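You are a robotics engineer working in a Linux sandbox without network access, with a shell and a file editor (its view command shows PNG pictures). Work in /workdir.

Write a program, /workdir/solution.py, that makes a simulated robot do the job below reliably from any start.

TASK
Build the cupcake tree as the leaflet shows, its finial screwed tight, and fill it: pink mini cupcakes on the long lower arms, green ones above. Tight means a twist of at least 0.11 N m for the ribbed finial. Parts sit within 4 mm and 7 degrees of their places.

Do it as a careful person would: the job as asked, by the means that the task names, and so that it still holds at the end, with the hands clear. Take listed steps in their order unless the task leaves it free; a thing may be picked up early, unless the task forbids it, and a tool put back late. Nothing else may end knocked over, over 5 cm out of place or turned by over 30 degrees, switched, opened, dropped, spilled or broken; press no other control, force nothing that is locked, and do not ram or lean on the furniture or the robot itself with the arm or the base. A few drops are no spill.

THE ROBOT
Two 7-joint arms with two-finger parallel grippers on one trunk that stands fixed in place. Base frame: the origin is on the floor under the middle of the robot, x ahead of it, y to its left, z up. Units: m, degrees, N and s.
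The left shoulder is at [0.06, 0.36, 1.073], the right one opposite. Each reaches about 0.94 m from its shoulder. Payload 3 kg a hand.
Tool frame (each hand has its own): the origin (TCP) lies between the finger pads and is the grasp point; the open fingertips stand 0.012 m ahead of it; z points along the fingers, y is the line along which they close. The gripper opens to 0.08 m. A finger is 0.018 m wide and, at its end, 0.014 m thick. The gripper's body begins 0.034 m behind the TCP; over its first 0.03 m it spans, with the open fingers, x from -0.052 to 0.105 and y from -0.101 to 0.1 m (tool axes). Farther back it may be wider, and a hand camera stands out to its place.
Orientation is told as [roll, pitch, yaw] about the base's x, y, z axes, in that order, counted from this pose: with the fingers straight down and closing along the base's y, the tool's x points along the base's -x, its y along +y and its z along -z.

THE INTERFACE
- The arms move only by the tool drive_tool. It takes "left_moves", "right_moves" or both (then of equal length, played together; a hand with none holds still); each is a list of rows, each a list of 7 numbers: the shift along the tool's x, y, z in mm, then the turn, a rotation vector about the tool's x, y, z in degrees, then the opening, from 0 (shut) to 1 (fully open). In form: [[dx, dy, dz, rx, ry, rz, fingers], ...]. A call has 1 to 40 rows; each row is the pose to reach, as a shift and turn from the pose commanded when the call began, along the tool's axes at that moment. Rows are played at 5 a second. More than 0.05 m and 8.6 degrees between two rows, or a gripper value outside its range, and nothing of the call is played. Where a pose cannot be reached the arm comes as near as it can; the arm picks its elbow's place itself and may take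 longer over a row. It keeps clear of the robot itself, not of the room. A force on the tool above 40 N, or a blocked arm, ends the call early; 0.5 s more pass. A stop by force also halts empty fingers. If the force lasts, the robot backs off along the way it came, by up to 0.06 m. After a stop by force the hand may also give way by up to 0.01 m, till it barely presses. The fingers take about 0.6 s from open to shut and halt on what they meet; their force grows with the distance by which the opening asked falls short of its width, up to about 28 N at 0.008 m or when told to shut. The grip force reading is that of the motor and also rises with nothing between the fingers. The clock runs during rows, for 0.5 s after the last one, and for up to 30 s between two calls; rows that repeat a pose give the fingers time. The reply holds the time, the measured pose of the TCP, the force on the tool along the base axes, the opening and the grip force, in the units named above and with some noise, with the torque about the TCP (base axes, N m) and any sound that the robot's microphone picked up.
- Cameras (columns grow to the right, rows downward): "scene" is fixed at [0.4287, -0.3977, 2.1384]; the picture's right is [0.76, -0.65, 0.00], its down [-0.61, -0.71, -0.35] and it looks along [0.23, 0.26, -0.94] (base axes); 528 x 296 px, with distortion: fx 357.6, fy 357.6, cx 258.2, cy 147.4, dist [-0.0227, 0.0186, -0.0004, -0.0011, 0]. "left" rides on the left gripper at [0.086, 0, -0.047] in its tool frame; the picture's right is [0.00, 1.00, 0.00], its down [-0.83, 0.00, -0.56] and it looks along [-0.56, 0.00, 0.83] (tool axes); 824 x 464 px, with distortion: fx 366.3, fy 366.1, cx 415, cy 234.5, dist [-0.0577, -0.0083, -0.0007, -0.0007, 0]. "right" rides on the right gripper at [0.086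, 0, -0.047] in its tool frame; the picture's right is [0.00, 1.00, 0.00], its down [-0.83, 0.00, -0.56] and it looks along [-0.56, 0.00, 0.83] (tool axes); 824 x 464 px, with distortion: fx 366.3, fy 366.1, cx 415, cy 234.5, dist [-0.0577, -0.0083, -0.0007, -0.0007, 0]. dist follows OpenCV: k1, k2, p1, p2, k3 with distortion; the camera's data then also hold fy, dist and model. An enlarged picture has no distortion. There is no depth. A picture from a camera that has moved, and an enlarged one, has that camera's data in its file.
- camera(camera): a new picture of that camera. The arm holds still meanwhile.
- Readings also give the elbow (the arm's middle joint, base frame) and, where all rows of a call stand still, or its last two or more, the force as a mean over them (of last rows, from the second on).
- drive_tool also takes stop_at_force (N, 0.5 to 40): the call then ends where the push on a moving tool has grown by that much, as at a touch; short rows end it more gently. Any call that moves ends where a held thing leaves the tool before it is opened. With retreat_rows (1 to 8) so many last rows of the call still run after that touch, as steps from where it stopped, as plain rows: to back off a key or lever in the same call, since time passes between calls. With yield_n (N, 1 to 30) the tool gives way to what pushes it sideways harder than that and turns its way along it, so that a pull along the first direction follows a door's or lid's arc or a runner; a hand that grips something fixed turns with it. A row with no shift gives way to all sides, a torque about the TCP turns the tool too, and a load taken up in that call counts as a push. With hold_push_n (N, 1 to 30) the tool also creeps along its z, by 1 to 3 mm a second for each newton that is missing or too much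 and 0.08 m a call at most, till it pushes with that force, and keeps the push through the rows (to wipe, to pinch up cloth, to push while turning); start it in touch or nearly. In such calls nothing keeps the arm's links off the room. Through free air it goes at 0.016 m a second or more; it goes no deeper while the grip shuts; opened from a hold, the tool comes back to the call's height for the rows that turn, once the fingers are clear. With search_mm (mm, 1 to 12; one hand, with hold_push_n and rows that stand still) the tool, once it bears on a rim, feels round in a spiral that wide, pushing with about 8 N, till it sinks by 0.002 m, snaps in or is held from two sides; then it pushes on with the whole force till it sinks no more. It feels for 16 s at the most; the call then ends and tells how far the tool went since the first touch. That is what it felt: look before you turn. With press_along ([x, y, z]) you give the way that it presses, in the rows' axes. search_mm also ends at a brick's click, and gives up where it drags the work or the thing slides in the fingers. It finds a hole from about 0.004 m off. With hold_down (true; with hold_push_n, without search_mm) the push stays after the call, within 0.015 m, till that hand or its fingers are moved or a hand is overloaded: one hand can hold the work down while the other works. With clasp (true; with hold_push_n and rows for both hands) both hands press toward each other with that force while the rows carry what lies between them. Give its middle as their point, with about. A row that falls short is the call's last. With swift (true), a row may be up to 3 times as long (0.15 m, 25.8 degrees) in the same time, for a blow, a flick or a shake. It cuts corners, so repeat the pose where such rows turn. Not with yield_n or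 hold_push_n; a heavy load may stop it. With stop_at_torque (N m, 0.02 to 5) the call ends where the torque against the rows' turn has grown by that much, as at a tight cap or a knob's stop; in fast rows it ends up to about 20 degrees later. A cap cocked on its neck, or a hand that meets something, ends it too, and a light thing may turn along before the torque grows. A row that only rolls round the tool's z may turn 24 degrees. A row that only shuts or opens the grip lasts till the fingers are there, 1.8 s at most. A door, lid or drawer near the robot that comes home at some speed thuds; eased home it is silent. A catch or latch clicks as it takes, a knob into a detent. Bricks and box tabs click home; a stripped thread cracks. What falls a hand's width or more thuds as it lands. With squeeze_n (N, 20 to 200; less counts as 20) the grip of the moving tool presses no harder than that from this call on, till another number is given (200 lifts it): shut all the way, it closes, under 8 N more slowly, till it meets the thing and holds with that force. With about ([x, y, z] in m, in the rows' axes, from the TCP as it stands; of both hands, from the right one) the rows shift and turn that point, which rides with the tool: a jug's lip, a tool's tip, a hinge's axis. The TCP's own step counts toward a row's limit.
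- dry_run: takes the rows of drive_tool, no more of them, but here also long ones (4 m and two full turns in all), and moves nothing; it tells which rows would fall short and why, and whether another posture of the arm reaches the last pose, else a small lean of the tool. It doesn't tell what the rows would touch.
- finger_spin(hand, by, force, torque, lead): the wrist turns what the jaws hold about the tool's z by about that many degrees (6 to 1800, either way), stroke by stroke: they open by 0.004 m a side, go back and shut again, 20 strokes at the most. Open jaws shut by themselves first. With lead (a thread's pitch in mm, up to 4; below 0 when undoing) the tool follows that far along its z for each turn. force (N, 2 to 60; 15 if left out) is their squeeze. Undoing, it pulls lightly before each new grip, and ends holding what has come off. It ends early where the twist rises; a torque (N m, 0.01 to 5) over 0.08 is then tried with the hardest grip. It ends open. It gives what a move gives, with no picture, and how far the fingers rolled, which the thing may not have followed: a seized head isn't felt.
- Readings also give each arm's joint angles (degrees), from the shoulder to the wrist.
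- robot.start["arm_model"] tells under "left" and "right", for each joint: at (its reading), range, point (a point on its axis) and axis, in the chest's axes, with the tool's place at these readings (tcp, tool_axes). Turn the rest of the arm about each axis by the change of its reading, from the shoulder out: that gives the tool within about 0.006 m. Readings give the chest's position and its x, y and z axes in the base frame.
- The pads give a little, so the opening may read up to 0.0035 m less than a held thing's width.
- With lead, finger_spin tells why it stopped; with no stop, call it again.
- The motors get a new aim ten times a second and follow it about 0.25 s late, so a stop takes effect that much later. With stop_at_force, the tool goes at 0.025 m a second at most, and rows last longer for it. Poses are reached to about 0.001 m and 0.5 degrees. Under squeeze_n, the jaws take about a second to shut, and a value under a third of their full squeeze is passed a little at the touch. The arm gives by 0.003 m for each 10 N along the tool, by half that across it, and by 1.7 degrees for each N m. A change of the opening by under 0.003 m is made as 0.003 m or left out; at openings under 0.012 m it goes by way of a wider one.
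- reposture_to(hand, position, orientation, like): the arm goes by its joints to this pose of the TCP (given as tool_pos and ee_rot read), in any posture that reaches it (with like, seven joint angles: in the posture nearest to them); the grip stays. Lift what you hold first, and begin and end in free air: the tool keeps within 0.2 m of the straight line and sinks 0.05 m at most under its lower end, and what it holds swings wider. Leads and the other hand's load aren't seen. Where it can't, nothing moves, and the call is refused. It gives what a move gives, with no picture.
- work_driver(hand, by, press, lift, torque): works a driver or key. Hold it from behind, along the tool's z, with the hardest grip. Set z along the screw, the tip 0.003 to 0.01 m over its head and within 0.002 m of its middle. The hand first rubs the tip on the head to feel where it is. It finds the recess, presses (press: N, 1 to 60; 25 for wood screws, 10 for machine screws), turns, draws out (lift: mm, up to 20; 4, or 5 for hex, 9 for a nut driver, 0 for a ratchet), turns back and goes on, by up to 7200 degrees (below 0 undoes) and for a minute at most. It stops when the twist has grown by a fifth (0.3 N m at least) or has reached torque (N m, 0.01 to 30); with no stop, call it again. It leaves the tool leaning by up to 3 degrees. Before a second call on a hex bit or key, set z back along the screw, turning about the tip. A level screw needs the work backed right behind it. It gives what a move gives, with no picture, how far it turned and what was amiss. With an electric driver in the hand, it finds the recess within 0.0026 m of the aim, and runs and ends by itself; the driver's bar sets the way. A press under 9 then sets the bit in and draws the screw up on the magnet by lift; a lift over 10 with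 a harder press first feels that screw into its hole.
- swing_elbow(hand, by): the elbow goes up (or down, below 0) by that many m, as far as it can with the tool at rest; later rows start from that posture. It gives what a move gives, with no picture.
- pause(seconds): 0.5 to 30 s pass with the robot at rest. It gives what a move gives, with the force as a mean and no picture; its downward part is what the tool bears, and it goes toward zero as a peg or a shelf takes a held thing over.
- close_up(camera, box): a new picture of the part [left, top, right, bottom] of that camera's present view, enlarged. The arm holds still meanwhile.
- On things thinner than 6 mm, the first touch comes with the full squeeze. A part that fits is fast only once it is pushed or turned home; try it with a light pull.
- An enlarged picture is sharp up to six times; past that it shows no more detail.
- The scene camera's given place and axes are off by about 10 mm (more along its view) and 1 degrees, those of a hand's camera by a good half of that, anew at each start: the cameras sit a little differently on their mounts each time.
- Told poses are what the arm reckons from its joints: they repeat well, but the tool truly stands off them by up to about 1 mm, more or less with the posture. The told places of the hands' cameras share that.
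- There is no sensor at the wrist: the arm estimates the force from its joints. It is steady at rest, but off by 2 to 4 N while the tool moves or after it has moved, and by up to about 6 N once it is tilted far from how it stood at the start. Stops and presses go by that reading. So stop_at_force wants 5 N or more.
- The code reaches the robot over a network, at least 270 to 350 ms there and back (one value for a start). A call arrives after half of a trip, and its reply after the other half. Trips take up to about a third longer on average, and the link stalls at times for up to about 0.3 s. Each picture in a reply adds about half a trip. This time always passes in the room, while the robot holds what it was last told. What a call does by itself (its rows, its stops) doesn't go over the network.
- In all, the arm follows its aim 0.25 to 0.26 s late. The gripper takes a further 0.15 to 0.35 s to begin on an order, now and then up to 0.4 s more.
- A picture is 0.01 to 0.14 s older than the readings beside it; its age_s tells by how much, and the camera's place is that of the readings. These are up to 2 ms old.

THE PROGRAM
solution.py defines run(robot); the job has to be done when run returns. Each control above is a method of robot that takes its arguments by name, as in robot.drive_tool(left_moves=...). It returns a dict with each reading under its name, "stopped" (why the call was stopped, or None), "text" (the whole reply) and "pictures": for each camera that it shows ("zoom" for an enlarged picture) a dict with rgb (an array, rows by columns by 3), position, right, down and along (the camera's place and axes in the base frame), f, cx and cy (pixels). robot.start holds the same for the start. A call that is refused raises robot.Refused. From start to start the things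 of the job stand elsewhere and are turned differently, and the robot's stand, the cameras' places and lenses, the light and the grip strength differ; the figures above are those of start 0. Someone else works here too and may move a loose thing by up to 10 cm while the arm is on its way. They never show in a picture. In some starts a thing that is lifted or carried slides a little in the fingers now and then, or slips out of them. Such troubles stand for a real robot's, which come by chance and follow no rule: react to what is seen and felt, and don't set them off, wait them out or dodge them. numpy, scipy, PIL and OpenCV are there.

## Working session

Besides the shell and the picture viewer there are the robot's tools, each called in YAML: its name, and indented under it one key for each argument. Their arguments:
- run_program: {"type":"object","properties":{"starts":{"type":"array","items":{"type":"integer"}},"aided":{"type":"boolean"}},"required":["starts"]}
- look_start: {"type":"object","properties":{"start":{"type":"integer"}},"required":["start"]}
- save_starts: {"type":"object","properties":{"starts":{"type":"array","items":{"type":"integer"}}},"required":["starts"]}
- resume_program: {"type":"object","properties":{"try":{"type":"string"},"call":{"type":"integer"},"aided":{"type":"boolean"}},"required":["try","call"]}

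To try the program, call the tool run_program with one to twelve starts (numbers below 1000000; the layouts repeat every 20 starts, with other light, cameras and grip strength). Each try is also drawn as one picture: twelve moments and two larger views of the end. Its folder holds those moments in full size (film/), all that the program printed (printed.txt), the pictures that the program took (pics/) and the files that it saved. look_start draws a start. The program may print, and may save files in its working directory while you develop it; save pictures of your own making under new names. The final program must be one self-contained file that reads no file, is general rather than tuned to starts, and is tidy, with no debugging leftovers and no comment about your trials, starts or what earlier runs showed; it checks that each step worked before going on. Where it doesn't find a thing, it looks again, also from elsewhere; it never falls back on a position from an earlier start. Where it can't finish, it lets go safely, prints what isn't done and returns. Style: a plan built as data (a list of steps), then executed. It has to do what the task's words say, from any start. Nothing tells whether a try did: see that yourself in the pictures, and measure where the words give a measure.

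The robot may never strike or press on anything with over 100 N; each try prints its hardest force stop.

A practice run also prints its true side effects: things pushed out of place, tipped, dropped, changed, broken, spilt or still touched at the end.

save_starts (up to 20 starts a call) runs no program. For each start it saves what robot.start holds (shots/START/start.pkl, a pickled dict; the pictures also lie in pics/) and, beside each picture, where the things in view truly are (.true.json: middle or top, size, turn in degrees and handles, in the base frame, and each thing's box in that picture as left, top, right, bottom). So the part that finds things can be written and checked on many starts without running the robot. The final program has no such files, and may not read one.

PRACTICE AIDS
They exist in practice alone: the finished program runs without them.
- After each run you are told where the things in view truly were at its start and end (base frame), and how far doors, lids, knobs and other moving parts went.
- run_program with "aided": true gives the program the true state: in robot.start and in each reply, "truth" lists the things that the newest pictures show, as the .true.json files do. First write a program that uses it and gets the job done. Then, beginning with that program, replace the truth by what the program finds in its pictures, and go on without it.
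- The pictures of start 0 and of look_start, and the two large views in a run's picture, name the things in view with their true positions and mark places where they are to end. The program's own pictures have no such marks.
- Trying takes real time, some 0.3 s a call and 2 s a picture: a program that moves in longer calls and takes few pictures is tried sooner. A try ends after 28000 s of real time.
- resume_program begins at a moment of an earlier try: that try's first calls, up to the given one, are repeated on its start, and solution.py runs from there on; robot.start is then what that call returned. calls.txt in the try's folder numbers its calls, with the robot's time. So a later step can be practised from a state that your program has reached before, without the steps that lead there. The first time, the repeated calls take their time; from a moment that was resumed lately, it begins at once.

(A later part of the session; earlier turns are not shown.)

run_program:
  starts: [11,13,15,16,17,18,19,20,21,22]
  aided: true

```text
start 11: the program ran to its end; ended at 896 s after 381 calls; force stops 0; side effects: none; picture: runs/020_start11/film.png
truly, at the start (base frame, m): cupcake tree foot middle [0.795, -0.05, 0.77], turned -60.0 degrees; six-sided post middle [0.855, -0.21, 0.858], turned -90.0 degrees; arm hub middle [0.655, -0.19, 0.79], turned -90.0 degrees; long cup arm middle [0.71, 0.322, 0.778], turned 0.0 degrees; pink mini cupcake middle [0.655, -0.272, 0.774], turned -90.0 degrees; long cup arm middle [0.71, 0.214, 0.778], turned 0.0 degrees; pink mini cupcake middle [0.655, -0.347, 0.774], turned -90.0 degrees; long cup arm middle [0.71, 0.106, 0.778], turned 0.0 degrees; pink mini cupcake middle [0.655, -0.422, 0.774],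 turned -90.0 degrees; arm hub middle [0.743, -0.19, 0.79], turned -90.0 degrees; short cup arm middle [0.69, 0.268, 0.778], turned 0.0 degrees; green mini cupcake middle [0.73, -0.272, 0.774], turned -90.0 degrees; short cup arm middle [0.69, 0.16, 0.778], turned 0.0 degrees; green mini cupcake middle [0.73, -0.347, 0.774], turned -90.0 degrees; short cup arm middle [0.69, 0.052, 0.778], turned 0.0 degrees; green mini cupcake middle [0.73, -0.422, 0.774], turned -90.0 degrees
truly, at the end (base frame, m): cupcake tree foot middle [0.751, -0.062, 0.77], turned -41.0 degrees; six-sided post middle [0.751, -0.062, 0.866], turned -103.0 degrees; arm hub middle [0.751, -0.062, 0.836], turned -43.0 degrees; long cup arm middle [0.769, 0.011, 0.873], turned 77.0 degrees; pink mini cupcake middle [0.833, -0.138, 0.91], turned -85.0 degrees; long cup arm middle [0.679, -0.084, 0.873], turned -163.0 degrees; pink mini cupcake middle [0.645, -0.094, 0.911], turned -71.0 degrees; long cup arm middle [0.807, -0.115, 0.873], turned -43.0 degrees; pink mini cupcake middle [0.777, 0.046, 0.911], turned -167.0 degrees; arm hub middle [0.751, -0.062, 0.916], turned -103.0 degrees; short cup arm middle [0.71, -0.024, 0.954], turned 137.0 degrees; green mini cupcake middle [0.82, -0.041, 0.992], turned -74.0 degrees; short cup arm middle [0.739, -0.117, 0.954], turned -103.0 degrees; green mini cupcake middle [0.736, -0.132, 0.991], turned -70.0 degrees; short cup arm middle [0.805, -0.046, 0.954], turned 17.0 degrees; green mini cupcake middle [0.7, -0.012, 0.991], turned -70.0 degrees
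calls 381 time 895.4 cpu 68 wall 2068

start 13: the program ran to its end; ended at 941 s after 409 calls; force stops 0; side effects: none; picture: runs/020_start13/film.png
truly, at the start (base frame, m): cupcake tree foot middle [0.795, -0.05, 0.77], turned -60.0 degrees; six-sided post middle [0.855, -0.21, 0.858], turned -90.0 degrees; arm hub middle [0.655, -0.19, 0.79], turned -90.0 degrees; long cup arm middle [0.71, 0.322, 0.778], turned 0.0 degrees; pink mini cupcake middle [0.655, -0.272, 0.774], turned -90.0 degrees; long cup arm middle [0.71, 0.214, 0.778], turned 0.0 degrees; pink mini cupcake middle [0.655, -0.347, 0.774], turned -90.0 degrees; long cup arm middle [0.71, 0.106, 0.778], turned 0.0 degrees; pink mini cupcake middle [0.655, -0.422, 0.774], turned -90.0 degrees; arm hub middle [0.743, -0.19, 0.79], turned -90.0 degrees; short cup arm middle [0.69, 0.268, 0.778], turned 0.0 degrees; green mini cupcake middle [0.73, -0.272, 0.774], turned -90.0 degrees; short cup arm middle [0.69, 0.16, 0.778], turned 0.0 degrees; green mini cupcake middle [0.73, -0.347, 0.774], turned -90.0 degrees; short cup arm middle [0.69, 0.052, 0.778], turned 0.0 degrees; green mini cupcake middle [0.73, -0.422, 0.774], turned -90.0 degrees
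truly, at the end (base frame, m): cupcake tree foot middle [0.752, -0.05, 0.77], turned -44.0 degrees; six-sided post middle [0.751, -0.05, 0.866], turned -104.0 degrees; arm hub middle [0.751, -0.05, 0.836], turned -44.0 degrees; long cup arm middle [0.77, 0.024, 0.873], turned 76.0 degrees; pink mini cupcake middle [0.833, -0.127, 0.91], turned -80.0 degrees; long cup arm middle [0.678, -0.07, 0.873], turned -164.0 degrees; pink mini cupcake middle [0.645, -0.08, 0.911], turned -47.0 degrees; long cup arm middle [0.806, -0.103, 0.873], turned -44.0 degrees; pink mini cupcake middle [0.779, 0.058, 0.911], turned -159.0 degrees; arm hub middle [0.752, -0.05, 0.916], turned -104.0 degrees; short cup arm middle [0.712, -0.011, 0.954], turned 136.0 degrees; green mini cupcake middle [0.7, 0.002, 0.991], turned -72.0 degrees; short cup arm middle [0.738, -0.104, 0.954], turned -104.0 degrees; green mini cupcake middle [0.735, -0.119, 0.991], turned -76.0 degrees; short cup arm middle [0.805, -0.034, 0.954], turned 16.0 degrees; green mini cupcake middle [0.821, -0.031, 0.991], turned -60.0 degrees
Setback: there is no free way for the left hand
Setback: a pink cupcake is not where it should be
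calls 409 time 941.2 cpu 79 wall 1974

start 15: the program ran to its end; ended at 966 s after 398 calls; force stops 0; side effects: none; picture: runs/020_start15/film.png
truly, at the start (base frame, m): cupcake tree foot middle [0.795, -0.05, 0.77], turned -60.0 degrees; six-sided post middle [0.855, -0.21, 0.858], turned -90.0 degrees; arm hub middle [0.655, -0.19, 0.79], turned -90.0 degrees; long cup arm middle [0.71, 0.322, 0.778], turned 0.0 degrees; pink mini cupcake middle [0.655, -0.272, 0.774], turned -90.0 degrees; long cup arm middle [0.71, 0.214, 0.778], turned 0.0 degrees; pink mini cupcake middle [0.655, -0.347, 0.774], turned -90.0 degrees; long cup arm middle [0.71, 0.106, 0.778], turned 0.0 degrees; pink mini cupcake middle [0.655, -0.422, 0.774], turned -90.0 degrees; arm hub middle [0.743, -0.19, 0.79], turned -90.0 degrees; short cup arm middle [0.69, 0.268, 0.778], turned 0.0 degrees; green mini cupcake middle [0.73, -0.272, 0.774], turned -90.0 degrees; short cup arm middle [0.69, 0.16, 0.778], turned 0.0 degrees; green mini cupcake middle [0.73, -0.347, 0.774], turned -90.0 degrees; short cup arm middle [0.69, 0.052, 0.778], turned 0.0 degrees; green mini cupcake middle [0.73, -0.422, 0.774], turned -90.0 degrees
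truly, at the end (base frame, m): cupcake tree foot middle [0.751, -0.05, 0.77], turned -43.0 degrees; six-sided post middle [0.751, -0.05, 0.866], turned -45.0 degrees; arm hub middle [0.752, -0.051, 0.836], turned -46.0 degrees; long cup arm middle [0.678, -0.069, 0.873], turned -166.0 degrees; pink mini cupcake middle [0.829, -0.131, 0.91], turned -88.0 degrees; long cup arm middle [0.773, 0.022, 0.873], turned 74.0 degrees; pink mini cupcake middle [0.783, 0.056, 0.911], turned -172.0 degrees; long cup arm middle [0.804, -0.105, 0.873], turned -46.0 degrees; pink mini cupcake middle [0.642, -0.077, 0.911], turned -62.0 degrees; arm hub middle [0.751, -0.051, 0.916], turned -106.0 degrees; short cup arm middle [0.713, -0.01, 0.954], turned 133.0 degrees; green mini cupcake middle [0.731, -0.119, 0.991], turned -76.0 degrees; short cup arm middle [0.736, -0.104, 0.954], turned -106.0 degrees; green mini cupcake middle [0.702, 0.003, 0.991], turned -64.0 degrees; short cup arm middle [0.806, -0.037, 0.954], turned 13.0 degrees; green mini cupcake middle [0.821, -0.034, 0.992], turned -60.0 degrees
Setback: a green cupcake is not where it should be
calls 398 time 966.0 cpu 74 wall 2119

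start 16: the program ran to its end; ended at 911 s after 381 calls; force stops 0; side effects: none; picture: runs/020_start16/film.png
truly, at the start (base frame, m): cupcake tree foot middle [0.795, -0.05, 0.77], turned -60.0 degrees; six-sided post middle [0.855, -0.21, 0.858], turned -90.0 degrees; arm hub middle [0.655, -0.19, 0.79], turned -90.0 degrees; long cup arm middle [0.71, 0.322, 0.778], turned 0.0 degrees; pink mini cupcake middle [0.655, -0.272, 0.774], turned -90.0 degrees; long cup arm middle [0.71, 0.214, 0.778], turned 0.0 degrees; pink mini cupcake middle [0.655, -0.347, 0.774], turned -90.0 degrees; long cup arm middle [0.71, 0.106, 0.778], turned 0.0 degrees; pink mini cupcake middle [0.655, -0.422, 0.774], turned -90.0 degrees; arm hub middle [0.743, -0.19, 0.79], turned -90.0 degrees; short cup arm middle [0.69, 0.268, 0.778], turned 0.0 degrees; green mini cupcake middle [0.73, -0.272, 0.774], turned -90.0 degrees; short cup arm middle [0.69, 0.16, 0.778], turned 0.0 degrees; green mini cupcake middle [0.73, -0.347, 0.774], turned -90.0 degrees; short cup arm middle [0.69, 0.052, 0.778], turned 0.0 degrees; green mini cupcake middle [0.73, -0.422, 0.774], turned -90.0 degrees
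truly, at the end (base frame, m): cupcake tree foot middle [0.75, -0.061, 0.77], turned -40.0 degrees; six-sided post middle [0.75, -0.061, 0.866], turned -43.0 degrees; arm hub middle [0.75, -0.062, 0.836], turned -43.0 degrees; long cup arm middle [0.678, -0.084, 0.873], turned -163.0 degrees; pink mini cupcake middle [0.776, 0.046, 0.911], turned -176.0 degrees; long cup arm middle [0.768, 0.012, 0.873], turned 77.0 degrees; pink mini cupcake middle [0.832, -0.137, 0.91], turned -86.0 degrees; long cup arm middle [0.806, -0.114, 0.873], turned -43.0 degrees; pink mini cupcake middle [0.644, -0.095, 0.911], turned -67.0 degrees; arm hub middle [0.751, -0.061, 0.916], turned -103.0 degrees; short cup arm middle [0.71, -0.023, 0.954], turned 137.0 degrees; green mini cupcake middle [0.82, -0.04, 0.991], turned -78.0 degrees; short cup arm middle [0.738, -0.116, 0.954], turned -103.0 degrees; green mini cupcake middle [0.699, -0.011, 0.991], turned -58.0 degrees; short cup arm middle [0.804, -0.045, 0.954], turned 17.0 degrees; green mini cupcake middle [0.735, -0.131, 0.991], turned -73.0 degrees
calls 381 time 911.1 cpu 69 wall 2044

start 17: the program ran to its end; ended at 396 s after 241 calls; force stops 0; side effects: tree post is still touched; picture: runs/020_start17/film.png
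truly, at the start (base frame, m): cupcake tree foot middle [0.795, -0.05, 0.77], turned -60.0 degrees; six-sided post middle [0.855, -0.21, 0.858], turned -90.0 degrees; arm hub middle [0.655, -0.19, 0.79], turned -90.0 degrees; long cup arm middle [0.71, 0.322, 0.778], turned 0.0 degrees; pink mini cupcake middle [0.655, -0.272, 0.774], turned -90.0 degrees; long cup arm middle [0.71, 0.214, 0.778], turned 0.0 degrees; pink mini cupcake middle [0.655, -0.347, 0.774], turned -90.0 degrees; long cup arm middle [0.71, 0.106, 0.778], turned 0.0 degrees; pink mini cupcake middle [0.655, -0.422, 0.774], turned -90.0 degrees; arm hub middle [0.743, -0.19, 0.79], turned -90.0 degrees; short cup arm middle [0.69, 0.268, 0.778], turned 0.0 degrees; green mini cupcake middle [0.73, -0.272, 0.774], turned -90.0 degrees; short cup arm middle [0.69, 0.16, 0.778], turned 0.0 degrees; green mini cupcake middle [0.73, -0.347, 0.774], turned -90.0 degrees; short cup arm middle [0.69, 0.052, 0.778], turned 0.0 degrees; green mini cupcake middle [0.73, -0.422, 0.774], turned -90.0 degrees
truly, at the end (base frame, m): cupcake tree foot middle [0.75, -0.061, 0.77], turned -40.0 degrees; six-sided post middle [0.415, -0.45, 0.993], turned -150.0 degrees; arm hub middle [0.655, -0.19, 0.79], turned -90.0 degrees; long cup arm middle [0.71, 0.322, 0.778], turned 0.0 degrees; pink mini cupcake middle [0.655, -0.272, 0.774], turned -90.0 degrees; long cup arm middle [0.71, 0.214, 0.778], turned 0.0 degrees; pink mini cupcake middle [0.655, -0.347, 0.774], turned -90.0 degrees; long cup arm middle [0.71, 0.106, 0.778], turned 0.0 degrees; pink mini cupcake middle [0.655, -0.422, 0.774], turned -90.0 degrees; arm hub middle [0.743, -0.19, 0.79], turned -90.0 degrees; short cup arm middle [0.69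, 0.268, 0.778], turned 0.0 degrees; green mini cupcake middle [0.73, -0.272, 0.774], turned -90.0 degrees; short cup arm middle [0.69, 0.16, 0.778], turned 0.0 degrees; green mini cupcake middle [0.73, -0.347, 0.774], turned -90.0 degrees; short cup arm middle [0.69, 0.052, 0.778], turned 0.0 degrees; green mini cupcake middle [0.73, -0.422, 0.774], turned -90.0 degrees
Setback: the post does not go in
Setback: the post does not go in
Setback: the post does not go in
Setback: the post does not go in
Setback: the post does not go in
Setback: the right hand did not get where it should: out of reach
calls 241 time 395.8 cpu 46 wall 1277

start 18: the program ran to its end; ended at 421 s after 214 calls; force stops 0; side effects: short arm is still touched; picture: runs/020_start18/film.png
truly, at the start (base frame, m): cupcake tree foot middle [0.795, -0.05, 0.77], turned -60.0 degrees; six-sided post middle [0.855, -0.21, 0.858], turned -90.0 degrees; arm hub middle [0.655, -0.19, 0.79], turned -90.0 degrees; long cup arm middle [0.71, 0.322, 0.778], turned 0.0 degrees; pink mini cupcake middle [0.655, -0.272, 0.774], turned -90.0 degrees; long cup arm middle [0.71, 0.214, 0.778], turned 0.0 degrees; pink mini cupcake middle [0.655, -0.347, 0.774], turned -90.0 degrees; long cup arm middle [0.71, 0.106, 0.778], turned 0.0 degrees; pink mini cupcake middle [0.655, -0.422, 0.774], turned -90.0 degrees; arm hub middle [0.743, -0.19, 0.79], turned -90.0 degrees; short cup arm middle [0.69, 0.268, 0.778], turned 0.0 degrees; green mini cupcake middle [0.73, -0.272, 0.774], turned -90.0 degrees; short cup arm middle [0.69, 0.16, 0.778], turned 0.0 degrees; green mini cupcake middle [0.73, -0.347, 0.774], turned -90.0 degrees; short cup arm middle [0.69, 0.052, 0.778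], turned 0.0 degrees; green mini cupcake middle [0.73, -0.422, 0.774], turned -90.0 degrees
truly, at the end (base frame, m): cupcake tree foot middle [0.75, -0.051, 0.77], turned -44.0 degrees; six-sided post middle [0.751, -0.051, 0.866], turned -44.0 degrees; arm hub middle [0.751, -0.051, 0.836], turned -44.0 degrees; long cup arm middle [0.769, 0.023, 0.873], turned 76.0 degrees; pink mini cupcake middle [0.655, -0.272, 0.774], turned -90.0 degrees; long cup arm middle [0.678, -0.072, 0.873], turned -164.0 degrees; pink mini cupcake middle [0.655, -0.347, 0.774], turned -90.0 degrees; long cup arm middle [0.806, -0.103, 0.873], turned -44.0 degrees; pink mini cupcake middle [0.655, -0.422, 0.774], turned -90.0 degrees; arm hub middle [0.751, -0.051, 0.916], turned -104.0 degrees; short cup arm middle [0.69, 0.268, 0.778], turned 0.0 degrees; green mini cupcake middle [0.73, -0.272, 0.774], turned -90.0 degrees; short cup arm middle [0.69, 0.16, 0.778], turned 0.0 degrees; green mini cupcake middle [0.73, -0.347, 0.774], turned -90.0 degrees; short cup arm middle [0.438, -0.452, 1.051], turned 0.0 degrees; green mini cupcake middle [0.73, -0.422, 0.774], turned -90.0 degrees
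Setback: the short arm does not sit in the right hand as it should
Setback: the short arm does not sit in the right hand as it should
Setback: the short arm does not sit in the right hand as it should
Setback: the short arm does not sit in the right hand as it should
Setback: the short arm does not sit in the right hand as it should
Setback: the short arm does not sit in the right hand as it should
calls 214 time 420.9 cpu 57 wall 1151

start 19: the program ran to its end; ended at 1055 s after 447 calls; force stops 0; side effects: none; picture: runs/020_start19/film.png
truly, at the start (base frame, m): cupcake tree foot middle [0.795, -0.05, 0.77], turned -60.0 degrees; six-sided post middle [0.855, -0.21, 0.858], turned -90.0 degrees; arm hub middle [0.655, -0.19, 0.79], turned -90.0 degrees; long cup arm middle [0.71, 0.322, 0.778], turned 0.0 degrees; pink mini cupcake middle [0.655, -0.272, 0.774], turned -90.0 degrees; long cup arm middle [0.71, 0.214, 0.778], turned 0.0 degrees; pink mini cupcake middle [0.655, -0.347, 0.774], turned -90.0 degrees; long cup arm middle [0.71, 0.106, 0.778], turned 0.0 degrees; pink mini cupcake middle [0.655, -0.422, 0.774], turned -90.0 degrees; arm hub middle [0.743, -0.19, 0.79], turned -90.0 degrees; short cup arm middle [0.69, 0.268, 0.778], turned 0.0 degrees; green mini cupcake middle [0.73, -0.272, 0.774], turned -90.0 degrees; short cup arm middle [0.69, 0.16, 0.778], turned 0.0 degrees; green mini cupcake middle [0.73, -0.347, 0.774], turned -90.0 degrees; short cup arm middle [0.69, 0.052, 0.778], turned 0.0 degrees; green mini cupcake middle [0.73, -0.422, 0.774], turned -90.0 degrees
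truly, at the end (base frame, m): cupcake tree foot middle [0.751, -0.049, 0.77], turned -44.0 degrees; six-sided post middle [0.751, -0.049, 0.866], turned -46.0 degrees; arm hub middle [0.751, -0.049, 0.836], turned -45.0 degrees; long cup arm middle [0.677, -0.068, 0.873], turned -165.0 degrees; pink mini cupcake middle [0.829, -0.128, 0.91], turned -85.0 degrees; long cup arm middle [0.771, 0.024, 0.873], turned 74.0 degrees; pink mini cupcake middle [0.643, -0.077, 0.911], turned -69.0 degrees; long cup arm middle [0.804, -0.103, 0.873], turned -45.0 degrees; pink mini cupcake middle [0.781, 0.058, 0.911], turned -154.0 degrees; arm hub middle [0.751, -0.049, 0.916], turned -106.0 degrees; short cup arm middle [0.712, -0.009, 0.954], turned 134.0 degrees; green mini cupcake middle [0.821, -0.031, 0.991], turned -76.0 degrees; short cup arm middle [0.736, -0.103, 0.954], turned -106.0 degrees; green mini cupcake middle [0.701, 0.003, 0.991], turned -64.0 degrees; short cup arm middle [0.805, -0.035, 0.954], turned 14.0 degrees; green mini cupcake middle [0.732, -0.117, 0.991], turned -64.0 degrees
Setback: there is no free way for the left hand
Setback: the left hand did not get where it should: stopped in row 5 (left hand): the held thing left the tool; the commanded pose is now the measured one
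Setback: there is no free way for the left hand
calls 447 time 1055.3 cpu 92 wall 2162

start 20: the program ran to its end; ended at 921 s after 389 calls; force stops 0; side effects: none; picture: runs/020_start20/film.png
truly, at the start (base frame, m): cupcake tree foot middle [0.795, -0.05, 0.77], turned -60.0 degrees; six-sided post middle [0.855, -0.21, 0.858], turned -90.0 degrees; arm hub middle [0.655, -0.19, 0.79], turned -90.0 degrees; long cup arm middle [0.71, 0.322, 0.778], turned 0.0 degrees; pink mini cupcake middle [0.655, -0.272, 0.774], turned -90.0 degrees; long cup arm middle [0.71, 0.214, 0.778], turned 0.0 degrees; pink mini cupcake middle [0.655, -0.347, 0.774], turned -90.0 degrees; long cup arm middle [0.71, 0.106, 0.778], turned 0.0 degrees; pink mini cupcake middle [0.655, -0.422, 0.774], turned -90.0 degrees; arm hub middle [0.743, -0.19, 0.79], turned -90.0 degrees; short cup arm middle [0.69, 0.268, 0.778], turned 0.0 degrees; green mini cupcake middle [0.73, -0.272, 0.774], turned -90.0 degrees; short cup arm middle [0.69, 0.16, 0.778], turned 0.0 degrees; green mini cupcake middle [0.73, -0.347, 0.774], turned -90.0 degrees; short cup arm middle [0.69, 0.052, 0.778], turned 0.0 degrees; green mini cupcake middle [0.73, -0.422, 0.774], turned -90.0 degrees
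truly, at the end (base frame, m): cupcake tree foot middle [0.752, -0.05, 0.77], turned -45.0 degrees; six-sided post middle [0.752, -0.05, 0.866], turned -48.0 degrees; arm hub middle [0.752, -0.05, 0.836], turned -48.0 degrees; long cup arm middle [0.677, -0.066, 0.873], turned -168.0 degrees; pink mini cupcake middle [0.643, -0.074, 0.911], turned -73.0 degrees; long cup arm middle [0.775, 0.022, 0.873], turned 72.0 degrees; pink mini cupcake middle [0.826, -0.133, 0.91], turned -92.0 degrees; long cup arm middle [0.802, -0.107, 0.873], turned -48.0 degrees; pink mini cupcake middle [0.786, 0.055, 0.911], turned -164.0 degrees; arm hub middle [0.752, -0.05, 0.916], turned -108.0 degrees; short cup arm middle [0.714, -0.009, 0.954], turned 132.0 degrees; green mini cupcake middle [0.823, -0.035, 0.991], turned -68.0 degrees; short cup arm middle [0.734, -0.103, 0.954], turned -108.0 degrees; green mini cupcake middle [0.73, -0.118, 0.991], turned -69.0 degrees; short cup arm middle [0.806, -0.039, 0.954], turned 12.0 degrees; green mini cupcake middle [0.704, 0.005, 0.991], turned -62.0 degrees
calls 389 time 920.8 cpu 69 wall 2010

start 21: the program ran to its end; ended at 927 s after 403 calls; force stops 0; side effects: none; picture: runs/020_start21/film.png
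truly, at the start (base frame, m): cupcake tree foot middle [0.795, -0.05, 0.77], turned -60.0 degrees; six-sided post middle [0.855, -0.21, 0.858], turned -90.0 degrees; arm hub middle [0.655, -0.19, 0.79], turned -90.0 degrees; long cup arm middle [0.71, 0.322, 0.778], turned 0.0 degrees; pink mini cupcake middle [0.655, -0.272, 0.774], turned -90.0 degrees; long cup arm middle [0.71, 0.214, 0.778], turned 0.0 degrees; pink mini cupcake middle [0.655, -0.347, 0.774], turned -90.0 degrees; long cup arm middle [0.71, 0.106, 0.778], turned 0.0 degrees; pink mini cupcake middle [0.655, -0.422, 0.774], turned -90.0 degrees; arm hub middle [0.743, -0.19, 0.79], turned -90.0 degrees; short cup arm middle [0.69, 0.268, 0.778], turned 0.0 degrees; green mini cupcake middle [0.73, -0.272, 0.774], turned -90.0 degrees; short cup arm middle [0.69, 0.16, 0.778], turned 0.0 degrees; green mini cupcake middle [0.73, -0.347, 0.774], turned -90.0 degrees; short cup arm middle [0.69, 0.052, 0.778], turned 0.0 degrees; green mini cupcake middle [0.73, -0.422, 0.774], turned -90.0 degrees
truly, at the end (base frame, m): cupcake tree foot middle [0.752, -0.05, 0.77], turned -44.0 degrees; six-sided post middle [0.752, -0.05, 0.866], turned -45.0 degrees; arm hub middle [0.752, -0.05, 0.836], turned -45.0 degrees; long cup arm middle [0.678, -0.069, 0.873], turned -165.0 degrees; pink mini cupcake middle [0.644, -0.078, 0.911], turned -74.0 degrees; long cup arm middle [0.772, 0.024, 0.873], turned 75.0 degrees; pink mini cupcake middle [0.83, -0.129, 0.91], turned -77.0 degrees; long cup arm middle [0.805, -0.104, 0.873], turned -45.0 degrees; pink mini cupcake middle [0.78, 0.058, 0.911], turned -161.0 degrees; arm hub middle [0.752, -0.05, 0.916], turned -105.0 degrees; short cup arm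 middle [0.712, -0.01, 0.954], turned 135.0 degrees; green mini cupcake middle [0.733, -0.119, 0.991], turned -74.0 degrees; short cup arm middle [0.737, -0.104, 0.954], turned -105.0 degrees; green mini cupcake middle [0.701, 0.002, 0.991], turned -64.0 degrees; short cup arm middle [0.806, -0.035, 0.954], turned 15.0 degrees; green mini cupcake middle [0.821, -0.03, 0.992], turned -75.0 degrees
calls 403 time 926.4 cpu 69 wall 1970

start 22: the program ran to its end; ended at 979 s after 419 calls; force stops 0; side effects: none; picture: runs/020_start22/film.png
truly, at the start (base frame, m): cupcake tree foot middle [0.795, -0.05, 0.77], turned -60.0 degrees; six-sided post middle [0.855, -0.21, 0.858], turned -90.0 degrees; arm hub middle [0.655, -0.19, 0.79], turned -90.0 degrees; long cup arm middle [0.71, 0.322, 0.778], turned 0.0 degrees; pink mini cupcake middle [0.655, -0.272, 0.774], turned -90.0 degrees; long cup arm middle [0.71, 0.214, 0.778], turned 0.0 degrees; pink mini cupcake middle [0.655, -0.347, 0.774], turned -90.0 degrees; long cup arm middle [0.71, 0.106, 0.778], turned 0.0 degrees; pink mini cupcake middle [0.655, -0.422, 0.774], turned -90.0 degrees; arm hub middle [0.743, -0.19, 0.79], turned -90.0 degrees; short cup arm middle [0.69, 0.268, 0.778], turned 0.0 degrees; green mini cupcake middle [0.73, -0.272, 0.774], turned -90.0 degrees; short cup arm middle [0.69, 0.16, 0.778], turned 0.0 degrees; green mini cupcake middle [0.73, -0.347, 0.774], turned -90.0 degrees; short cup arm middle [0.69, 0.052, 0.778], turned 0.0 degrees; green mini cupcake middle [0.73, -0.422, 0.774], turned -90.0 degrees
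truly, at the end (base frame, m): cupcake tree foot middle [0.752, -0.05, 0.77], turned -44.0 degrees; six-sided post middle [0.751, -0.05, 0.866], turned -44.0 degrees; arm hub middle [0.751, -0.05, 0.836], turned -45.0 degrees; long cup arm middle [0.771, 0.024, 0.873], turned 75.0 degrees; pink mini cupcake middle [0.83, -0.129, 0.91], turned -84.0 degrees; long cup arm middle [0.678, -0.069, 0.873], turned -165.0 degrees; pink mini cupcake middle [0.643, -0.079, 0.911], turned -69.0 degrees; long cup arm middle [0.805, -0.104, 0.873], turned -45.0 degrees; pink mini cupcake middle [0.781, 0.057, 0.911], turned -177.0 degrees; arm hub middle [0.752, -0.05, 0.916], turned -104.0 degrees; short cup arm middle [0.711, -0.011, 0.954], turned 136.0 degrees; green mini cupcake middle [0.821, -0.031, 0.991], turned -70.0 degrees; short cup arm middle [0.738, -0.104, 0.954], turned -104.0 degrees; green mini cupcake middle [0.7, 0.001, 0.991], turned -59.0 degrees; short cup arm middle [0.805, -0.034, 0.954], turned 16.0 degrees; green mini cupcake middle [0.734, -0.119, 0.991], turned -54.0 degrees
Setback: the left hand did not get where it should: stopped in row 5 (left hand): the held thing left the tool; the commanded pose is now the measured one
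Setback: the right hand did not get where it should: stopped in row 5 (right hand): the held thing left the tool; the commanded pose is now the measured one
Setback: a pink cupcake is not where it should be
calls 419 time 978.9 cpu 86 wall 2040
```

```bash
cd /workdir/runs; sed -n '/== post/,$p' 020_start17/log.txt | cut -c1-190 | head -50; echo ------; sed -n '/== short arms/,$p' 020_start18/log.txt | cut -c1-190 | head -30
```

```text
== post call 52 t 119
  #55 foot e0.79 c1.00 moved [-0.1  0.3  0.1  0.5  0.2  0.1] err [-1.23  0.43 -0.05] yaw -0.2 (true tilt 0) 
  pick right post [ 851.53 -210.82  755.09] yaw 57 lean -8
  #57 post e0.81 c0.68 moved [-1.9 -2.2 -0.4 -0.2  0.   2.3] err [-0.78 -0.21  0.67] yaw -0.3 (true tilt 0) 
  #59 feel 8 N False off [ 0.14 -0.5  -0.38] F [-1.  -0.3  1.8] J7 -44 model -49
  holds w 0.0156 f 33.4 J [ -3.  59.  28.  44. -18.  75. -45.]
  #63 foot e0.82 c0.92 moved [-0.3 -0.6 -2.3 -0.1  0.3 -0.2] err [-1.03  1.13 -2.3 ] yaw -0.3 (true tilt 0) 
  #64 post held e0.66 c0.76 moved [ 0.6 -0.3 -0.2 -0.   0.5  0.1] err [ 0.23 -0.27  3.94] yaw -0.3 (true tilt 1) 
  #66 drive_tool F [-1.9, 0.6, 1.6] w 0.0156 stopped in row 2 (right hand): the force on the tool changed by as much as was asked; the commanded pose now l
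  #66 feel 6 N True off [ 0.57 -0.19  8.85] F [-1.9  0.6  1.6] J7 -78 model -87
  #67 drive_tool F [-1.2, -0.3, 1.5] w 0.0156 stopped in row 1 (right hand): the force on the tool changed by as much as was asked; the commanded pose now l
  #67 feel 9 N True off [-0.05  0.2   9.27] F [-1.2 -0.3  1.5] J7 -78 model -87
  #69 post held e0.67 c0.76 moved [ 0.4 -0.1 -0.2 -0.1  0.8  0. ] err [-0.39  0.34  3.98] yaw -0.3 (true tilt 1) 
  #71 drive_tool F [-0.2, 0.0, 2.5] w 0.0156 stopped in row 2 (right hand): the force on the tool changed by as much as was asked; the commanded pose now l
  #71 feel 6 N True off [ 0.4  -0.07  8.7 ] F [-0.2  0.   2.5] J7 -78 model -86
  #72 drive_tool F [-0.5, 0.3, 1.8] w 0.0156 stopped in row 1 (right hand): the force on the tool changed by as much as was asked; the commanded pose now l
  #72 feel 9 N True off [ 0.09 -0.09  9.15] F [-0.5  0.3  1.8] J7 -78 model -86
  #74 post held e0.70 c0.76 moved [-1.8  0.1 -3.4  0.1 -0.6  0. ] err [-0.33  0.17  0.21] yaw -0.3 (true tilt 1) 
  #78 drive_tool F [1.0, 0.4, -0.8] w 0.0156 stopped in row 2 (right hand): the force on the tool changed by as much as was asked; the commanded pose now l
  #78 feel 6 N True off [ 1.08 -0.06 10.15] F [ 1.   0.4 -0.8] J7 -80 model -89
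  #79 drive_tool F [0.4, -0.1, -3.8] w 0.0156 stopped in row 1 (right hand): the force on the tool changed by as much as was asked; the commanded pose now l
  #79 feel 9 N True off [-0.26  0.19  8.42] F [ 0.4 -0.1 -3.8] J7 -80 model -89
  #80 feel 12 N False off [ 0.22 -0.02  7.02] F [ 0.5 -1.7  7.5] J7 -80 model -89
  #82 post held e0.68 c0.76 moved [-1.8  0.  -3.1 -0.8 -0.9  0.1] err [-0.41  0.46 -3.3 ] yaw 0.1 (true tilt 1) 
  #86 drive_tool F [-1.5, 0.0, -1.4] w 0.0156 stopped in row 2 (right hand): the force on the tool changed by as much as was asked; the commanded pose now l
  #86 feel 6 N True off [ 0.3   0.55 17.26] F [-1.5  0.  -1.4] J7 -75 model -83
  #87 drive_tool F [-0.3, -0.5, -3.1] w 0.0156 stopped in row 1 (right hand): the force on the tool changed by as much as was asked; the commanded pose now l
  #87 feel 9 N True off [ 0.51  0.29 14.98] F [-0.3 -0.5 -3.1] J7 -75 model -83
  #88 drive_tool F [0.4, -0.1, -0.2] w 0.0156 stopped in row 1 (right hand): the force on the tool changed by as much as was asked; the commanded pose now l
  #88 feel 12 N True off [ 0.48  0.27 13.78] F [ 0.4 -0.1 -0.2] J7 -75 model -83
  #90 post held e0.67 c0.76 moved [-1.   0.  -1.1  0.2 -0.7 -0. ] err [-0.38  0.31 -4.95] yaw -0.2 (true tilt 2) 
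  #94 drive_tool F [-1.2, -0.2, 0.6] w 0.0156 stopped in row 2 (right hand): the force on the tool changed by as much as was asked; the commanded pose now l
  #94 feel 6 N True off [-0.26 -0.21  9.71] F [-1.2 -0.2  0.6] J7 -75 model -83
  #95 drive_tool F [-1.0, -0.4, -0.1] w 0.0156 stopped in row 1 (right hand): the force on the tool changed by as much as was asked; the commanded pose now l
  #95 feel 9 N True off [0.24 0.27 8.24] F [-1.  -0.4 -0.1] J7 -75 model -83
  #96 feel 12 N False off [0.13 0.94 7.54] F [-1.5 -1.6 10.5] J7 -75 model -83
  #98 post held e0.64 c0.76 moved [ 0.2 -0.1 -0.8 -0.2 -1.  -0. ] err [ 0.01 -0.05 -4.96] yaw -0.1 (true tilt 1) 
  #101 drive_tool F [0.5, 0.0, -0.7] w 0.0156 stopped in row 2 (right hand): the force on the tool changed by as much as was asked; the commanded pose now l
  #101 feel 6 N True off [ 0.04  0.92 17.94] F [ 0.5  0.  -0.7] J7 -80 model -89
  #102 drive_tool F [0.0, 0.7, -1.1] w 0.0156 stopped in row 1 (right hand): the force on the tool changed by as much as was asked; the commanded pose now l
  #102 feel 9 N True off [ 0.42 -0.29 17.43] F [ 0.   0.7 -1.1] J7 -80 model -89
  #103 drive_tool F [0.2, 1.0, -2.6] w 0.0156 stopped in row 1 (right hand): the force on the tool changed by as much as was asked; the commanded pose now l
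  #103 feel 12 N True off [ 0.61  0.62 15.92] F [ 0.2  1.  -2.6] J7 -80 model -89
Setback: the post does not go in
  #106 post held e0.71 c0.60 moved [ 1.1  0.1  0.9 -0.1  0.  -0. ] err [-0.32  0.21 -4.37] yaw -0.4 (true tilt 1) 
  #110 feel 6 N False off [ 0.26  0.26 -0.36] F [-1.9  1.2  0.4] J7 -45 model -49
  #112 post held e0.72 c0.60 moved [ 0.1  0.   0.5  0.2 -0.4 -0. ] err [-0.34  0.09 -3.73] yaw -0.4 (true tilt 1) 
  #114 feel 6 N False off [ 0.05 -0.01  1.11] F [-1.8 -0.4  2.2] J7 -46 model -49
  #116 post held e0.69 c0.60 moved [ 0.2  0.   0.1 -0.  -0.4  0. ] err [ 0.05  0.1  -3.62] yaw -0.4 (true tilt 1) 
  #118 feel 6 N False off [0.04 0.12 0.48] F [-0.3 -0.7  1.3] J7 -48 model -52
------
== short arms call 160 t 324
  #163 hub e0.97 c1.00 moved [ 0.1 -0.2 -0.3  0.1  0.1 -0.1] err [-0.04  1.06  0.09] yaw 0.2 (true tilt 0) 
  pick right short arm [653.21  51.53 780.97] yaw -1 lean -10
  #165 short arm e0.89 c1.00 moved [ 2.5  1.5 -0.2  0.2 -0.2  1.2] err [0.75 0.32 1.06] yaw 0.6 (true tilt 0) 
  #167 feel 8 N False off [0.44 0.49 0.09] F [ 1.3 -0.4  2.8] J7 55 model 33
  holds w 0.0071 f 30.9 J [ 15.  45.  25.  87. -32.  46.  53.]
  #171 short arm held e0.55 c0.57 moved [-1.1  0.3  0.   0.2  2.2 -0.1] err [-0.58 -0.59 -0.78] yaw -0.1 (true tilt 0) 
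  #173 drive_tool F [-0.5, 0.8, 2.5] w 0.0071 stopped in row 1 (right hand): the force on the tool changed by as much as was asked; the commanded pose now l
  #173 feel 6 N True off [ 0.74  0.07 29.85] F [-0.5  0.8  2.5] J7 19 model 7
  #175 short arm held e0.42 c0.39 moved [ 2.7  0.3 -3.4 -0.1  5.1  0.3] err [ 0.57  0.37 -5.01] yaw 0.1 (true tilt 2) BAD
  #176 short arm held e0.28 c0.35 moved [-16.1   0.3 -15.1  -0.4  10.2   0.3] err [-16.32  -4.45 -21.92] yaw 0.2 (true tilt 2) BAD
Setback: the short arm does not sit in the right hand as it should
  #178 short arm held e0.40 c0.39 moved [ 2.2  0.2 -1.7 -0.1  6.3  0.2] err [-0.23  0.08 -4.28] yaw -0.5 (true tilt 2) BAD
  #179 short arm held e0.29 c0.35 moved [ -5.8  -0.3 -21.7  -0.7  10.7  -1.4] err [ -5.25  -1.04 -26.65] yaw -2.2 (true tilt 2) BAD
Setback: the short arm does not sit in the right hand as it should
  #180 short arm held e0.40 c0.39 moved [ 2.3  0.2 -1.8 -0.1  6.3  0.2] err [-0.18  0.08 -4.08] yaw -0.5 (true tilt 2) BAD
  #181 short arm held e0.28 c0.43 moved [ -5.8  -0.3 -21.6  -0.6  10.9  -1.3] err [ -5.31  -0.95 -26.62] yaw -2.0 (true tilt 2) BAD
Setback: the short arm does not sit in the right hand as it should
  #182 short arm held e0.46 c0.57 moved [ 0.7  0.  -0.2  0.1  0.7  0. ] err [-0.31 -0.07 -1.03] yaw -0.6 (true tilt 2) 
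  #184 drive_tool F [-0.8, 0.6, -0.1] w 0.0071 stopped in row 1 (right hand): the force on the tool changed by as much as was asked; the commanded pose now l
  #184 feel 6 N True off [ 0.12 -0.38 28.97] F [-0.8  0.6 -0.1] J7 57 model 33
  #185 drive_tool F [-2.3, 0.0, 1.7] w 0.0071 stopped in row 2 (right hand): the force on the tool changed by as much as was asked; the commanded pose now l
  #185 feel 9 N True off [-1.6   0.42  5.31] F [-2.3  0.   1.7] J7 58 model 33
  survey floor 0.7500 17 [('pin', 655, -272, 749, -152), ('sho', 654, 266, 780, 0), ('sho', 654, 157, 780, 1), ('pin', 655, -421, 750, 25), ('sho', 654, 50, 780, 0), ('gre', 730, -346, 749, 
== short arms call 190 t 374
  #194 hub e0.96 c1.00 moved [-0.   0.4  0.  -0.   0.   0. ] err [-0.24  0.79  0.14] yaw 0.2 (true tilt 0) 
  pick right short arm [653.73  50.38 780.11] yaw 0 lean -10
  #196 short arm e0.88 c1.00 moved [ 1.8  2.4  0.5  0.1 -0.3  1.1] err [1.63 0.73 0.81] yaw 0.4 (true tilt 0) 
  #198 feel 8 N False off [ 0.07  0.48 -0.05] F [2.5 0.3 1.7] J7 55 model 33
  holds w 0.0071 f 31.4 J [ 15.  45.  25.  87. -32.  46.  52.]
```

```bash
cd /workdir/runs; for s in 13 19 22 15; do echo "---- $s"; grep -B7 -A4 Setback 020_start$s/log.txt | cut -c1-170; done
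```

```text
---- 13
  #105 long arm e0.94 c1.00 moved [ 2.   0.3 -2.7 -0.1  1.5 -0.1] err [ 0.79 -0.98  1.3 ] yaw -0.2 (true tilt 2) 
== long arms call 104 t 204
  #108 hub e0.77 c0.96 moved [ 1.5  1.3 -0.4  0.   1.1 -0.1] err [1.5  0.11 0.31] yaw -0.2 (true tilt 1) 
  pick left long arm [655.16 321.45 781.31] yaw 180 lean -5
  #111 long arm e0.96 c1.00 moved [ 0.6  1.1 -0.5  0.1 -0.3  0.2] err [0.9  0.2  0.95] yaw -0.2 (true tilt 0) 
  #113 feel 8 N False off [-0.47 -0.01 -0.11] F [ 0.1 -1.3 -0.8] J7 -142 model -176
  holds w 0.0072 f 24.3 J [ -50.   65.   68.   97.  -63.   71. -143.]
Setback: there is no free way for the left hand
  #117 long arm held e0.76 c1.00 moved [ 0.4 -0.2  0.7 -0.1 -0.1 -0.1] err [1.39 0.3  0.91] yaw -0.2 (true tilt 0) 
  #121 drive_tool F [2.0, -1.4, 1.0] w 0.0072 stopped in row 2 (left hand): the force on the tool changed by as much as was asked; the commanded pose now li
  #121 feel 6 N True off [0.13 0.53 4.48] F [ 2.  -1.4  1. ] J7 -142 model -176
  survey floor 0.7507 17 [('hub', 742, -191, 751, 150), ('pin', 655, -273, 751, 156), ('sho', 655, 268, 780, 0), ('sho', 654, 160, 782, 0), ('lon', 654, 213, 781, 0), ('p
--
== pink cupcakes call 315 t 783
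  #319 long arm e0.94 c1.00 moved [ 0.  -0.1 -0.2  0.3  0.1 -0.5] err [ 0.38 -0.73  1.48] yaw -0.4 (true tilt 1) 
  pick right pink cupcake [ 655.3  -349.95  750.7 ] yaw 7 lean 0
  #321 truth new: [('pink mini cupcake', [0.626, -0.392, 0.774], -77.0, 0)]
  #321 pink cupcake e0.13 c0.03 moved [ 2.5  8.7 -0.   0.1 -0.1 -0.5] err [25.53 33.78  1.  ] yaw -1.6 (true tilt 0) BAD
  #323 pink cupcake e0.10 c0.03 moved [ 2.   9.3  0.  -0.  -0.  -0. ] err [26.02 33.1   1.02] yaw -1.1 (true tilt 0) BAD
  #325 pink cupcake e0.15 c0.03 moved [ 3.8  7.2 -0.1 -0.2  0.1 -0. ] err [24.47 35.47  0.93] yaw -1.1 (true tilt 0) BAD
Setback: a pink cupcake is not where it should be
  survey floor 0.7507 17 [('gre', 729, -423, 751, -55), ('gre', 732, -274, 750, -176), ('gre', 729, -348, 751, -166), ('pin', 626, -394, 750, -152)]
== pink cupcakes call 328 t 806
  #332 long arm e0.93 c1.00 moved [-0.1  0.2 -0.1  0.   0.  -0. ] err [ 0.5  -0.96  1.4 ] yaw -0.4 (true tilt 1) 
  pick right pink cupcake [ 626.22 -394.45  750.17] yaw 3 lean 0
---- 19
  #108 long arm e0.97 c1.00 moved [ 1.9  0.9 -2.6  0.4  1.5  0.4] err [-0.17 -0.22  0.18] yaw -0.5 (true tilt 2) 
== long arms call 107 t 220
  #111 hub e0.77 c0.96 moved [-1.9  0.1 -0.1 -0.8 -0.3  0.3] err [ 1.    0.68 -0.36] yaw -0.5 (true tilt 1) 
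  pick left long arm [654.41 321.99 780.53] yaw 180 lean -5
  #114 long arm e0.95 c1.00 moved [ 1.   0.9 -0.6  0.  -0.   0. ] err [0.42 0.81 0.22] yaw -0.1 (true tilt 0) 
  #118 feel 8 N False off [ 0.08 -0.93 -0.62] F [ 0.3  0.9 -0.3] J7 -143 model -177
  holds w 0.0070 f 40.7 J [ -48.   63.   66.   97.  -61.   70. -144.]
Setback: there is no free way for the left hand
  #122 long arm held e0.75 c1.00 moved [-0.4  0.8 -0.  -0.3 -0.1 -0.4] err [0.94 0.74 0.07] yaw -0.5 (true tilt 0) 
  #124 drive_tool F [0.8, 1.0, 0.0] w 0.007 stopped in row 2 (left hand): the force on the tool changed by as much as was asked; the commanded pose now li
  #124 feel 6 N True off [-0.16 -0.19  4.58] F [0.8 1.  0. ] J7 -142 model -176
  survey floor 0.7499 17 [('hub', 742, -191, 750, 30), ('pin', 654, -273, 750, 143), ('sho', 655, 269, 779, 0), ('sho', 654, 161, 780, 0), ('lon', 653, 214, 780, 0), ('pi
== long arms call 130 t 267
  #134 hub e0.76 c0.96 moved [ 0.3 -0.5 -0.3  0.1  0.  -0.1] err [ 0.61  0.95 -0.64] yaw -0.6 (true tilt 1) 
  pick left long arm [653.45 214.16 780.46] yaw -180 lean -5
  #137 long arm e0.95 c1.00 moved [ 2.   0.3 -0.5  0.1 -0.  -0.3] err [0.42 0.68 0.29] yaw -0.2 (true tilt 0) 
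  #141 feel 8 N False off [-0.31 -0.21 -0.2 ] F [1.1 0.4 1.6] J7 -136 model -168
  #143 drive_tool F [-0.7, 0.0, -0.9] w 0.0 stopped in row 5 (left hand): the held thing left the tool; the commanded pose is now the measured one
Setback: the left hand did not get where it should: stopped in row 5 (left hand): the held thing left the tool; the commanded pose is now the measured one
  #148 truth new: [('long cup arm', [0.693, 0.213, 0.776], 0.0, 6)]
  survey floor 0.7499 17 [('hub', 742, -191, 750, -90), ('pin', 654, -273, 749, 156), ('sho', 655, 269, 779, 0), ('lon', 635, 213, 780, 0), ('sho', 654, 159, 780, 1), ('p
== long arms call 149 t 312
  #153 hub e0.77 c0.96 moved [-0.1  0.  -0.  -0.   0.  -0. ] err [ 0.76  0.96 -0.65] yaw 0.4 (true tilt 1) 
  pick left long arm [654.78 322.13 778.98] yaw 180 lean -5
  #156 long arm e0.96 c1.00 moved [0.1 0.7 0.9 0.  0.1 0.1] err [0.8  0.8  0.22] yaw 0.1 (true tilt 0) 
  #158 feel 8 N False off [0.08 0.02 0.36] F [ 0.9 -0.3  0.7] J7 -143 model -177
  holds w 0.0070 f 41.3 J [ -49.   65.   68.   97.  -62.   71. -144.]
Setback: there is no free way for the left hand
  #162 long arm held e0.76 c1.00 moved [-0.4 -0.4  0.1 -0.  -0.1 -0.2] err [0.62 1.34 0.14] yaw -0.2 (true tilt 0) 
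  #164 drive_tool F [1.2, 1.1, -0.1] w 0.007 stopped in row 2 (left hand): the force on the tool changed by as much as was asked; the commanded pose now li
  #164 feel 6 N True off [ 0.35 -0.52  5.03] F [ 1.2  1.1 -0.1] J7 -143 model -177
  survey floor 0.7499 17 [('hub', 742, -191, 750, 150), ('pin', 655, -273, 749, -127), ('sho', 655, 269, 779, 0), ('lon', 635, 213, 780, 0), ('sho', 655, 159, 779, 2), ('
---- 22
  #107 long arm e0.89 c1.00 moved [ 1.7 -0.1 -1.9  0.1  1.3 -0.3] err [-0.02 -0.98  0.2 ] yaw -0.6 (true tilt 2) 
== long arms call 106 t 215
  #110 hub e0.76 c0.96 moved [-1.3 -0.2  0.7 -0.7 -0.  -0.2] err [0.61 0.7  0.51] yaw -0.4 (true tilt 1) 
  pick left long arm [654.14 213.26 780.58] yaw -180 lean -5
  #113 long arm e0.95 c1.00 moved [ 1.1  0.8  0.2 -0.1 -0.2 -0.3] err [0.27 0.34 1.02] yaw -0.1 (true tilt 0) 
  #115 feel 8 N False off [ 0.23 -0.48  0.31] F [0.3 1.2 1.5] J7 -136 model -168
  #117 drive_tool F [0.0, -0.5, -0.1] w 0.0 stopped in row 5 (left hand): the held thing left the tool; the commanded pose is now the measured one
Setback: the left hand did not get where it should: stopped in row 5 (left hand): the held thing left the tool; the commanded pose is now the measured one
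  #122 truth new: [('long cup arm', [0.692, 0.213, 0.776], -1.0, 6)]
  survey floor 0.7508 17 [('pin', 654, -274, 750, 82), ('hub', 742, -192, 750, 30), ('sho', 655, 268, 781, 0), ('sho', 655, 159, 780, 0), ('lon', 635, 213, 781, -1), ('pi
== long arms call 123 t 254
  #127 hub e0.79 c0.96 moved [ 0.4 -0.5 -0.2  0.1  0.1  0. ] err [0.18 1.06 0.29] yaw -0.4 (true tilt 0) 
--
  #235 short arm e0.87 c1.00 moved [ 1.   0.1 -0.2 -0.2  0.9 -0.4] err [-0.24  0.82  0.79] yaw -0.3 (true tilt 1) 
== finial call 234 t 474
  #238 hub e0.69 c0.84 moved [ 1.5 -0.4 -0.1  0.  -0.   0.3] err [-0.56 -0.19  0.31] yaw 0.4 (true tilt 0) 
  pick right finial [ 798.2  -312.19  751.05] yaw 32 lean 0
  #240 finial e0.52 c1.00 moved [-1.8  0.4 -0.3  0.  -0.1  0. ]  
  #242 feel 8 N False off [ 0.11 -0.25  0.44] F [ 0.  -1.7  2.5] J7 -18 model -29
  #244 drive_tool F [0.4, -0.3, -0.2] w 0.0 stopped in row 5 (right hand): the held thing left the tool; the commanded pose is now the measured one
Setback: the right hand did not get where it should: stopped in row 5 (right hand): the held thing left the tool; the commanded pose is now the measured one
  survey floor 0.7508 17 [('pin', 654, -274, 750, -122), ('pin', 654, -423, 752, -73), ('gre', 729, -424, 751, -52), ('gre', 732, -275, 750, 136), ('pin', 655, -351, 751,
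== finial call 249 t 503
  #253 hub e0.70 c0.84 moved [-0.2  0.3  0.   0.  -0.1 -0. ] err [-0.22 -0.11  0.33] yaw 0.4 (true tilt 0) 
  pick right finial [ 798.19 -310.66  750.79] yaw 19 lean 0
--
== pink cupcakes call 290 t 749
  #294 long arm e0.93 c1.00 moved [ 0.3  0.5  0.1  0.5  0.4 -0.4] err [-0.06 -0.65  1.37] yaw -0.2 (true tilt 1) 
  pick right pink cupcake [ 653.79 -423.2   751.9 ] yaw -8 lean 0
  #296 truth new: [('pink mini cupcake', [0.627, -0.411, 0.774], -99.0, 0)]
  #296 pink cupcake e0.37 c0.19 moved [ 3.3 -8.2 -0.  -0.1  0.2  1.1] err [26.17 -3.38  2.18] yaw 1.8 (true tilt 0) BAD
  #298 pink cupcake e0.35 c0.19 moved [ 4.5 -7.9  0.   0.2 -0.3  0.2] err [24.98 -3.31  2.22] yaw 0.8 (true tilt 0) BAD
  #300 pink cupcake e0.27 c0.27 moved [ 13.3 -10.6  -0.2  -0.1   0.2   2.5] err [17.51  2.1   1.94] yaw -1.8 (true tilt 0) BAD
Setback: a pink cupcake is not where it should be
  survey floor 0.7508 17 [('pin', 626, -413, 751, 117), ('gre', 728, -424, 752, 26), ('gre', 732, -276, 750, 32), ('pin', 655, -351, 751, 132), ('gre', 732, -352, 751, -4
== pink cupcakes call 303 t 772
  #307 long arm e0.93 c0.92 moved [-0.1  0.1  0.1  0.1  0.1 -0. ] err [ 0.07 -0.77  1.47] yaw -0.2 (true tilt 1) 
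  pick right pink cupcake [ 626.17 -413.2   751.07] yaw 7 lean 0
---- 15
== green cupcakes call 364 t 903
  #367 short arm e0.82 c1.00 moved [-0.5 -1.1 -0.5  0.2  0.2 -1.7] err [-0.47  0.52  0.59] yaw -1.2 (true tilt 1) 
  pick right green cupcake [ 730.98 -350.01  750.64] yaw 47 lean 0
  #369 truth new: [('green mini cupcake', [0.643, -0.308, 0.774], -91.0, 0)]
  #369 green cupcake e0.04 c0.03 moved [ 1.1  1.6 -0.   0.  -0.   0. ] err [ 86.11 -41.44   0.92] yaw -1.7 (true tilt 0) BAD
  #371 green cupcake e0.06 c0.03 moved [ 3.9 -0.4  0.   0.  -0.   0. ] err [ 87.16 -38.2    0.94] yaw -1.7 (true tilt 0) BAD
  #373 green cupcake e0.05 c0.03 moved [ 1.   0.2  0.  -0.  -0.   0. ] err [ 87.44 -41.14   0.96] yaw -1.7 (true tilt 0) BAD
Setback: a green cupcake is not where it should be
  survey floor 0.7509 17 [('gre', 642, -308, 751, -63)]
== green cupcakes call 376 t 924
  #380 short arm e0.84 c1.00 moved [-0.3  0.  -0.1  0.   0.  -0.4] err [-0.39  0.2   0.55] yaw -1.6 (true tilt 1) 
  pick right green cupcake [ 642.4  -308.15  750.98] yaw 47 lean 0
```

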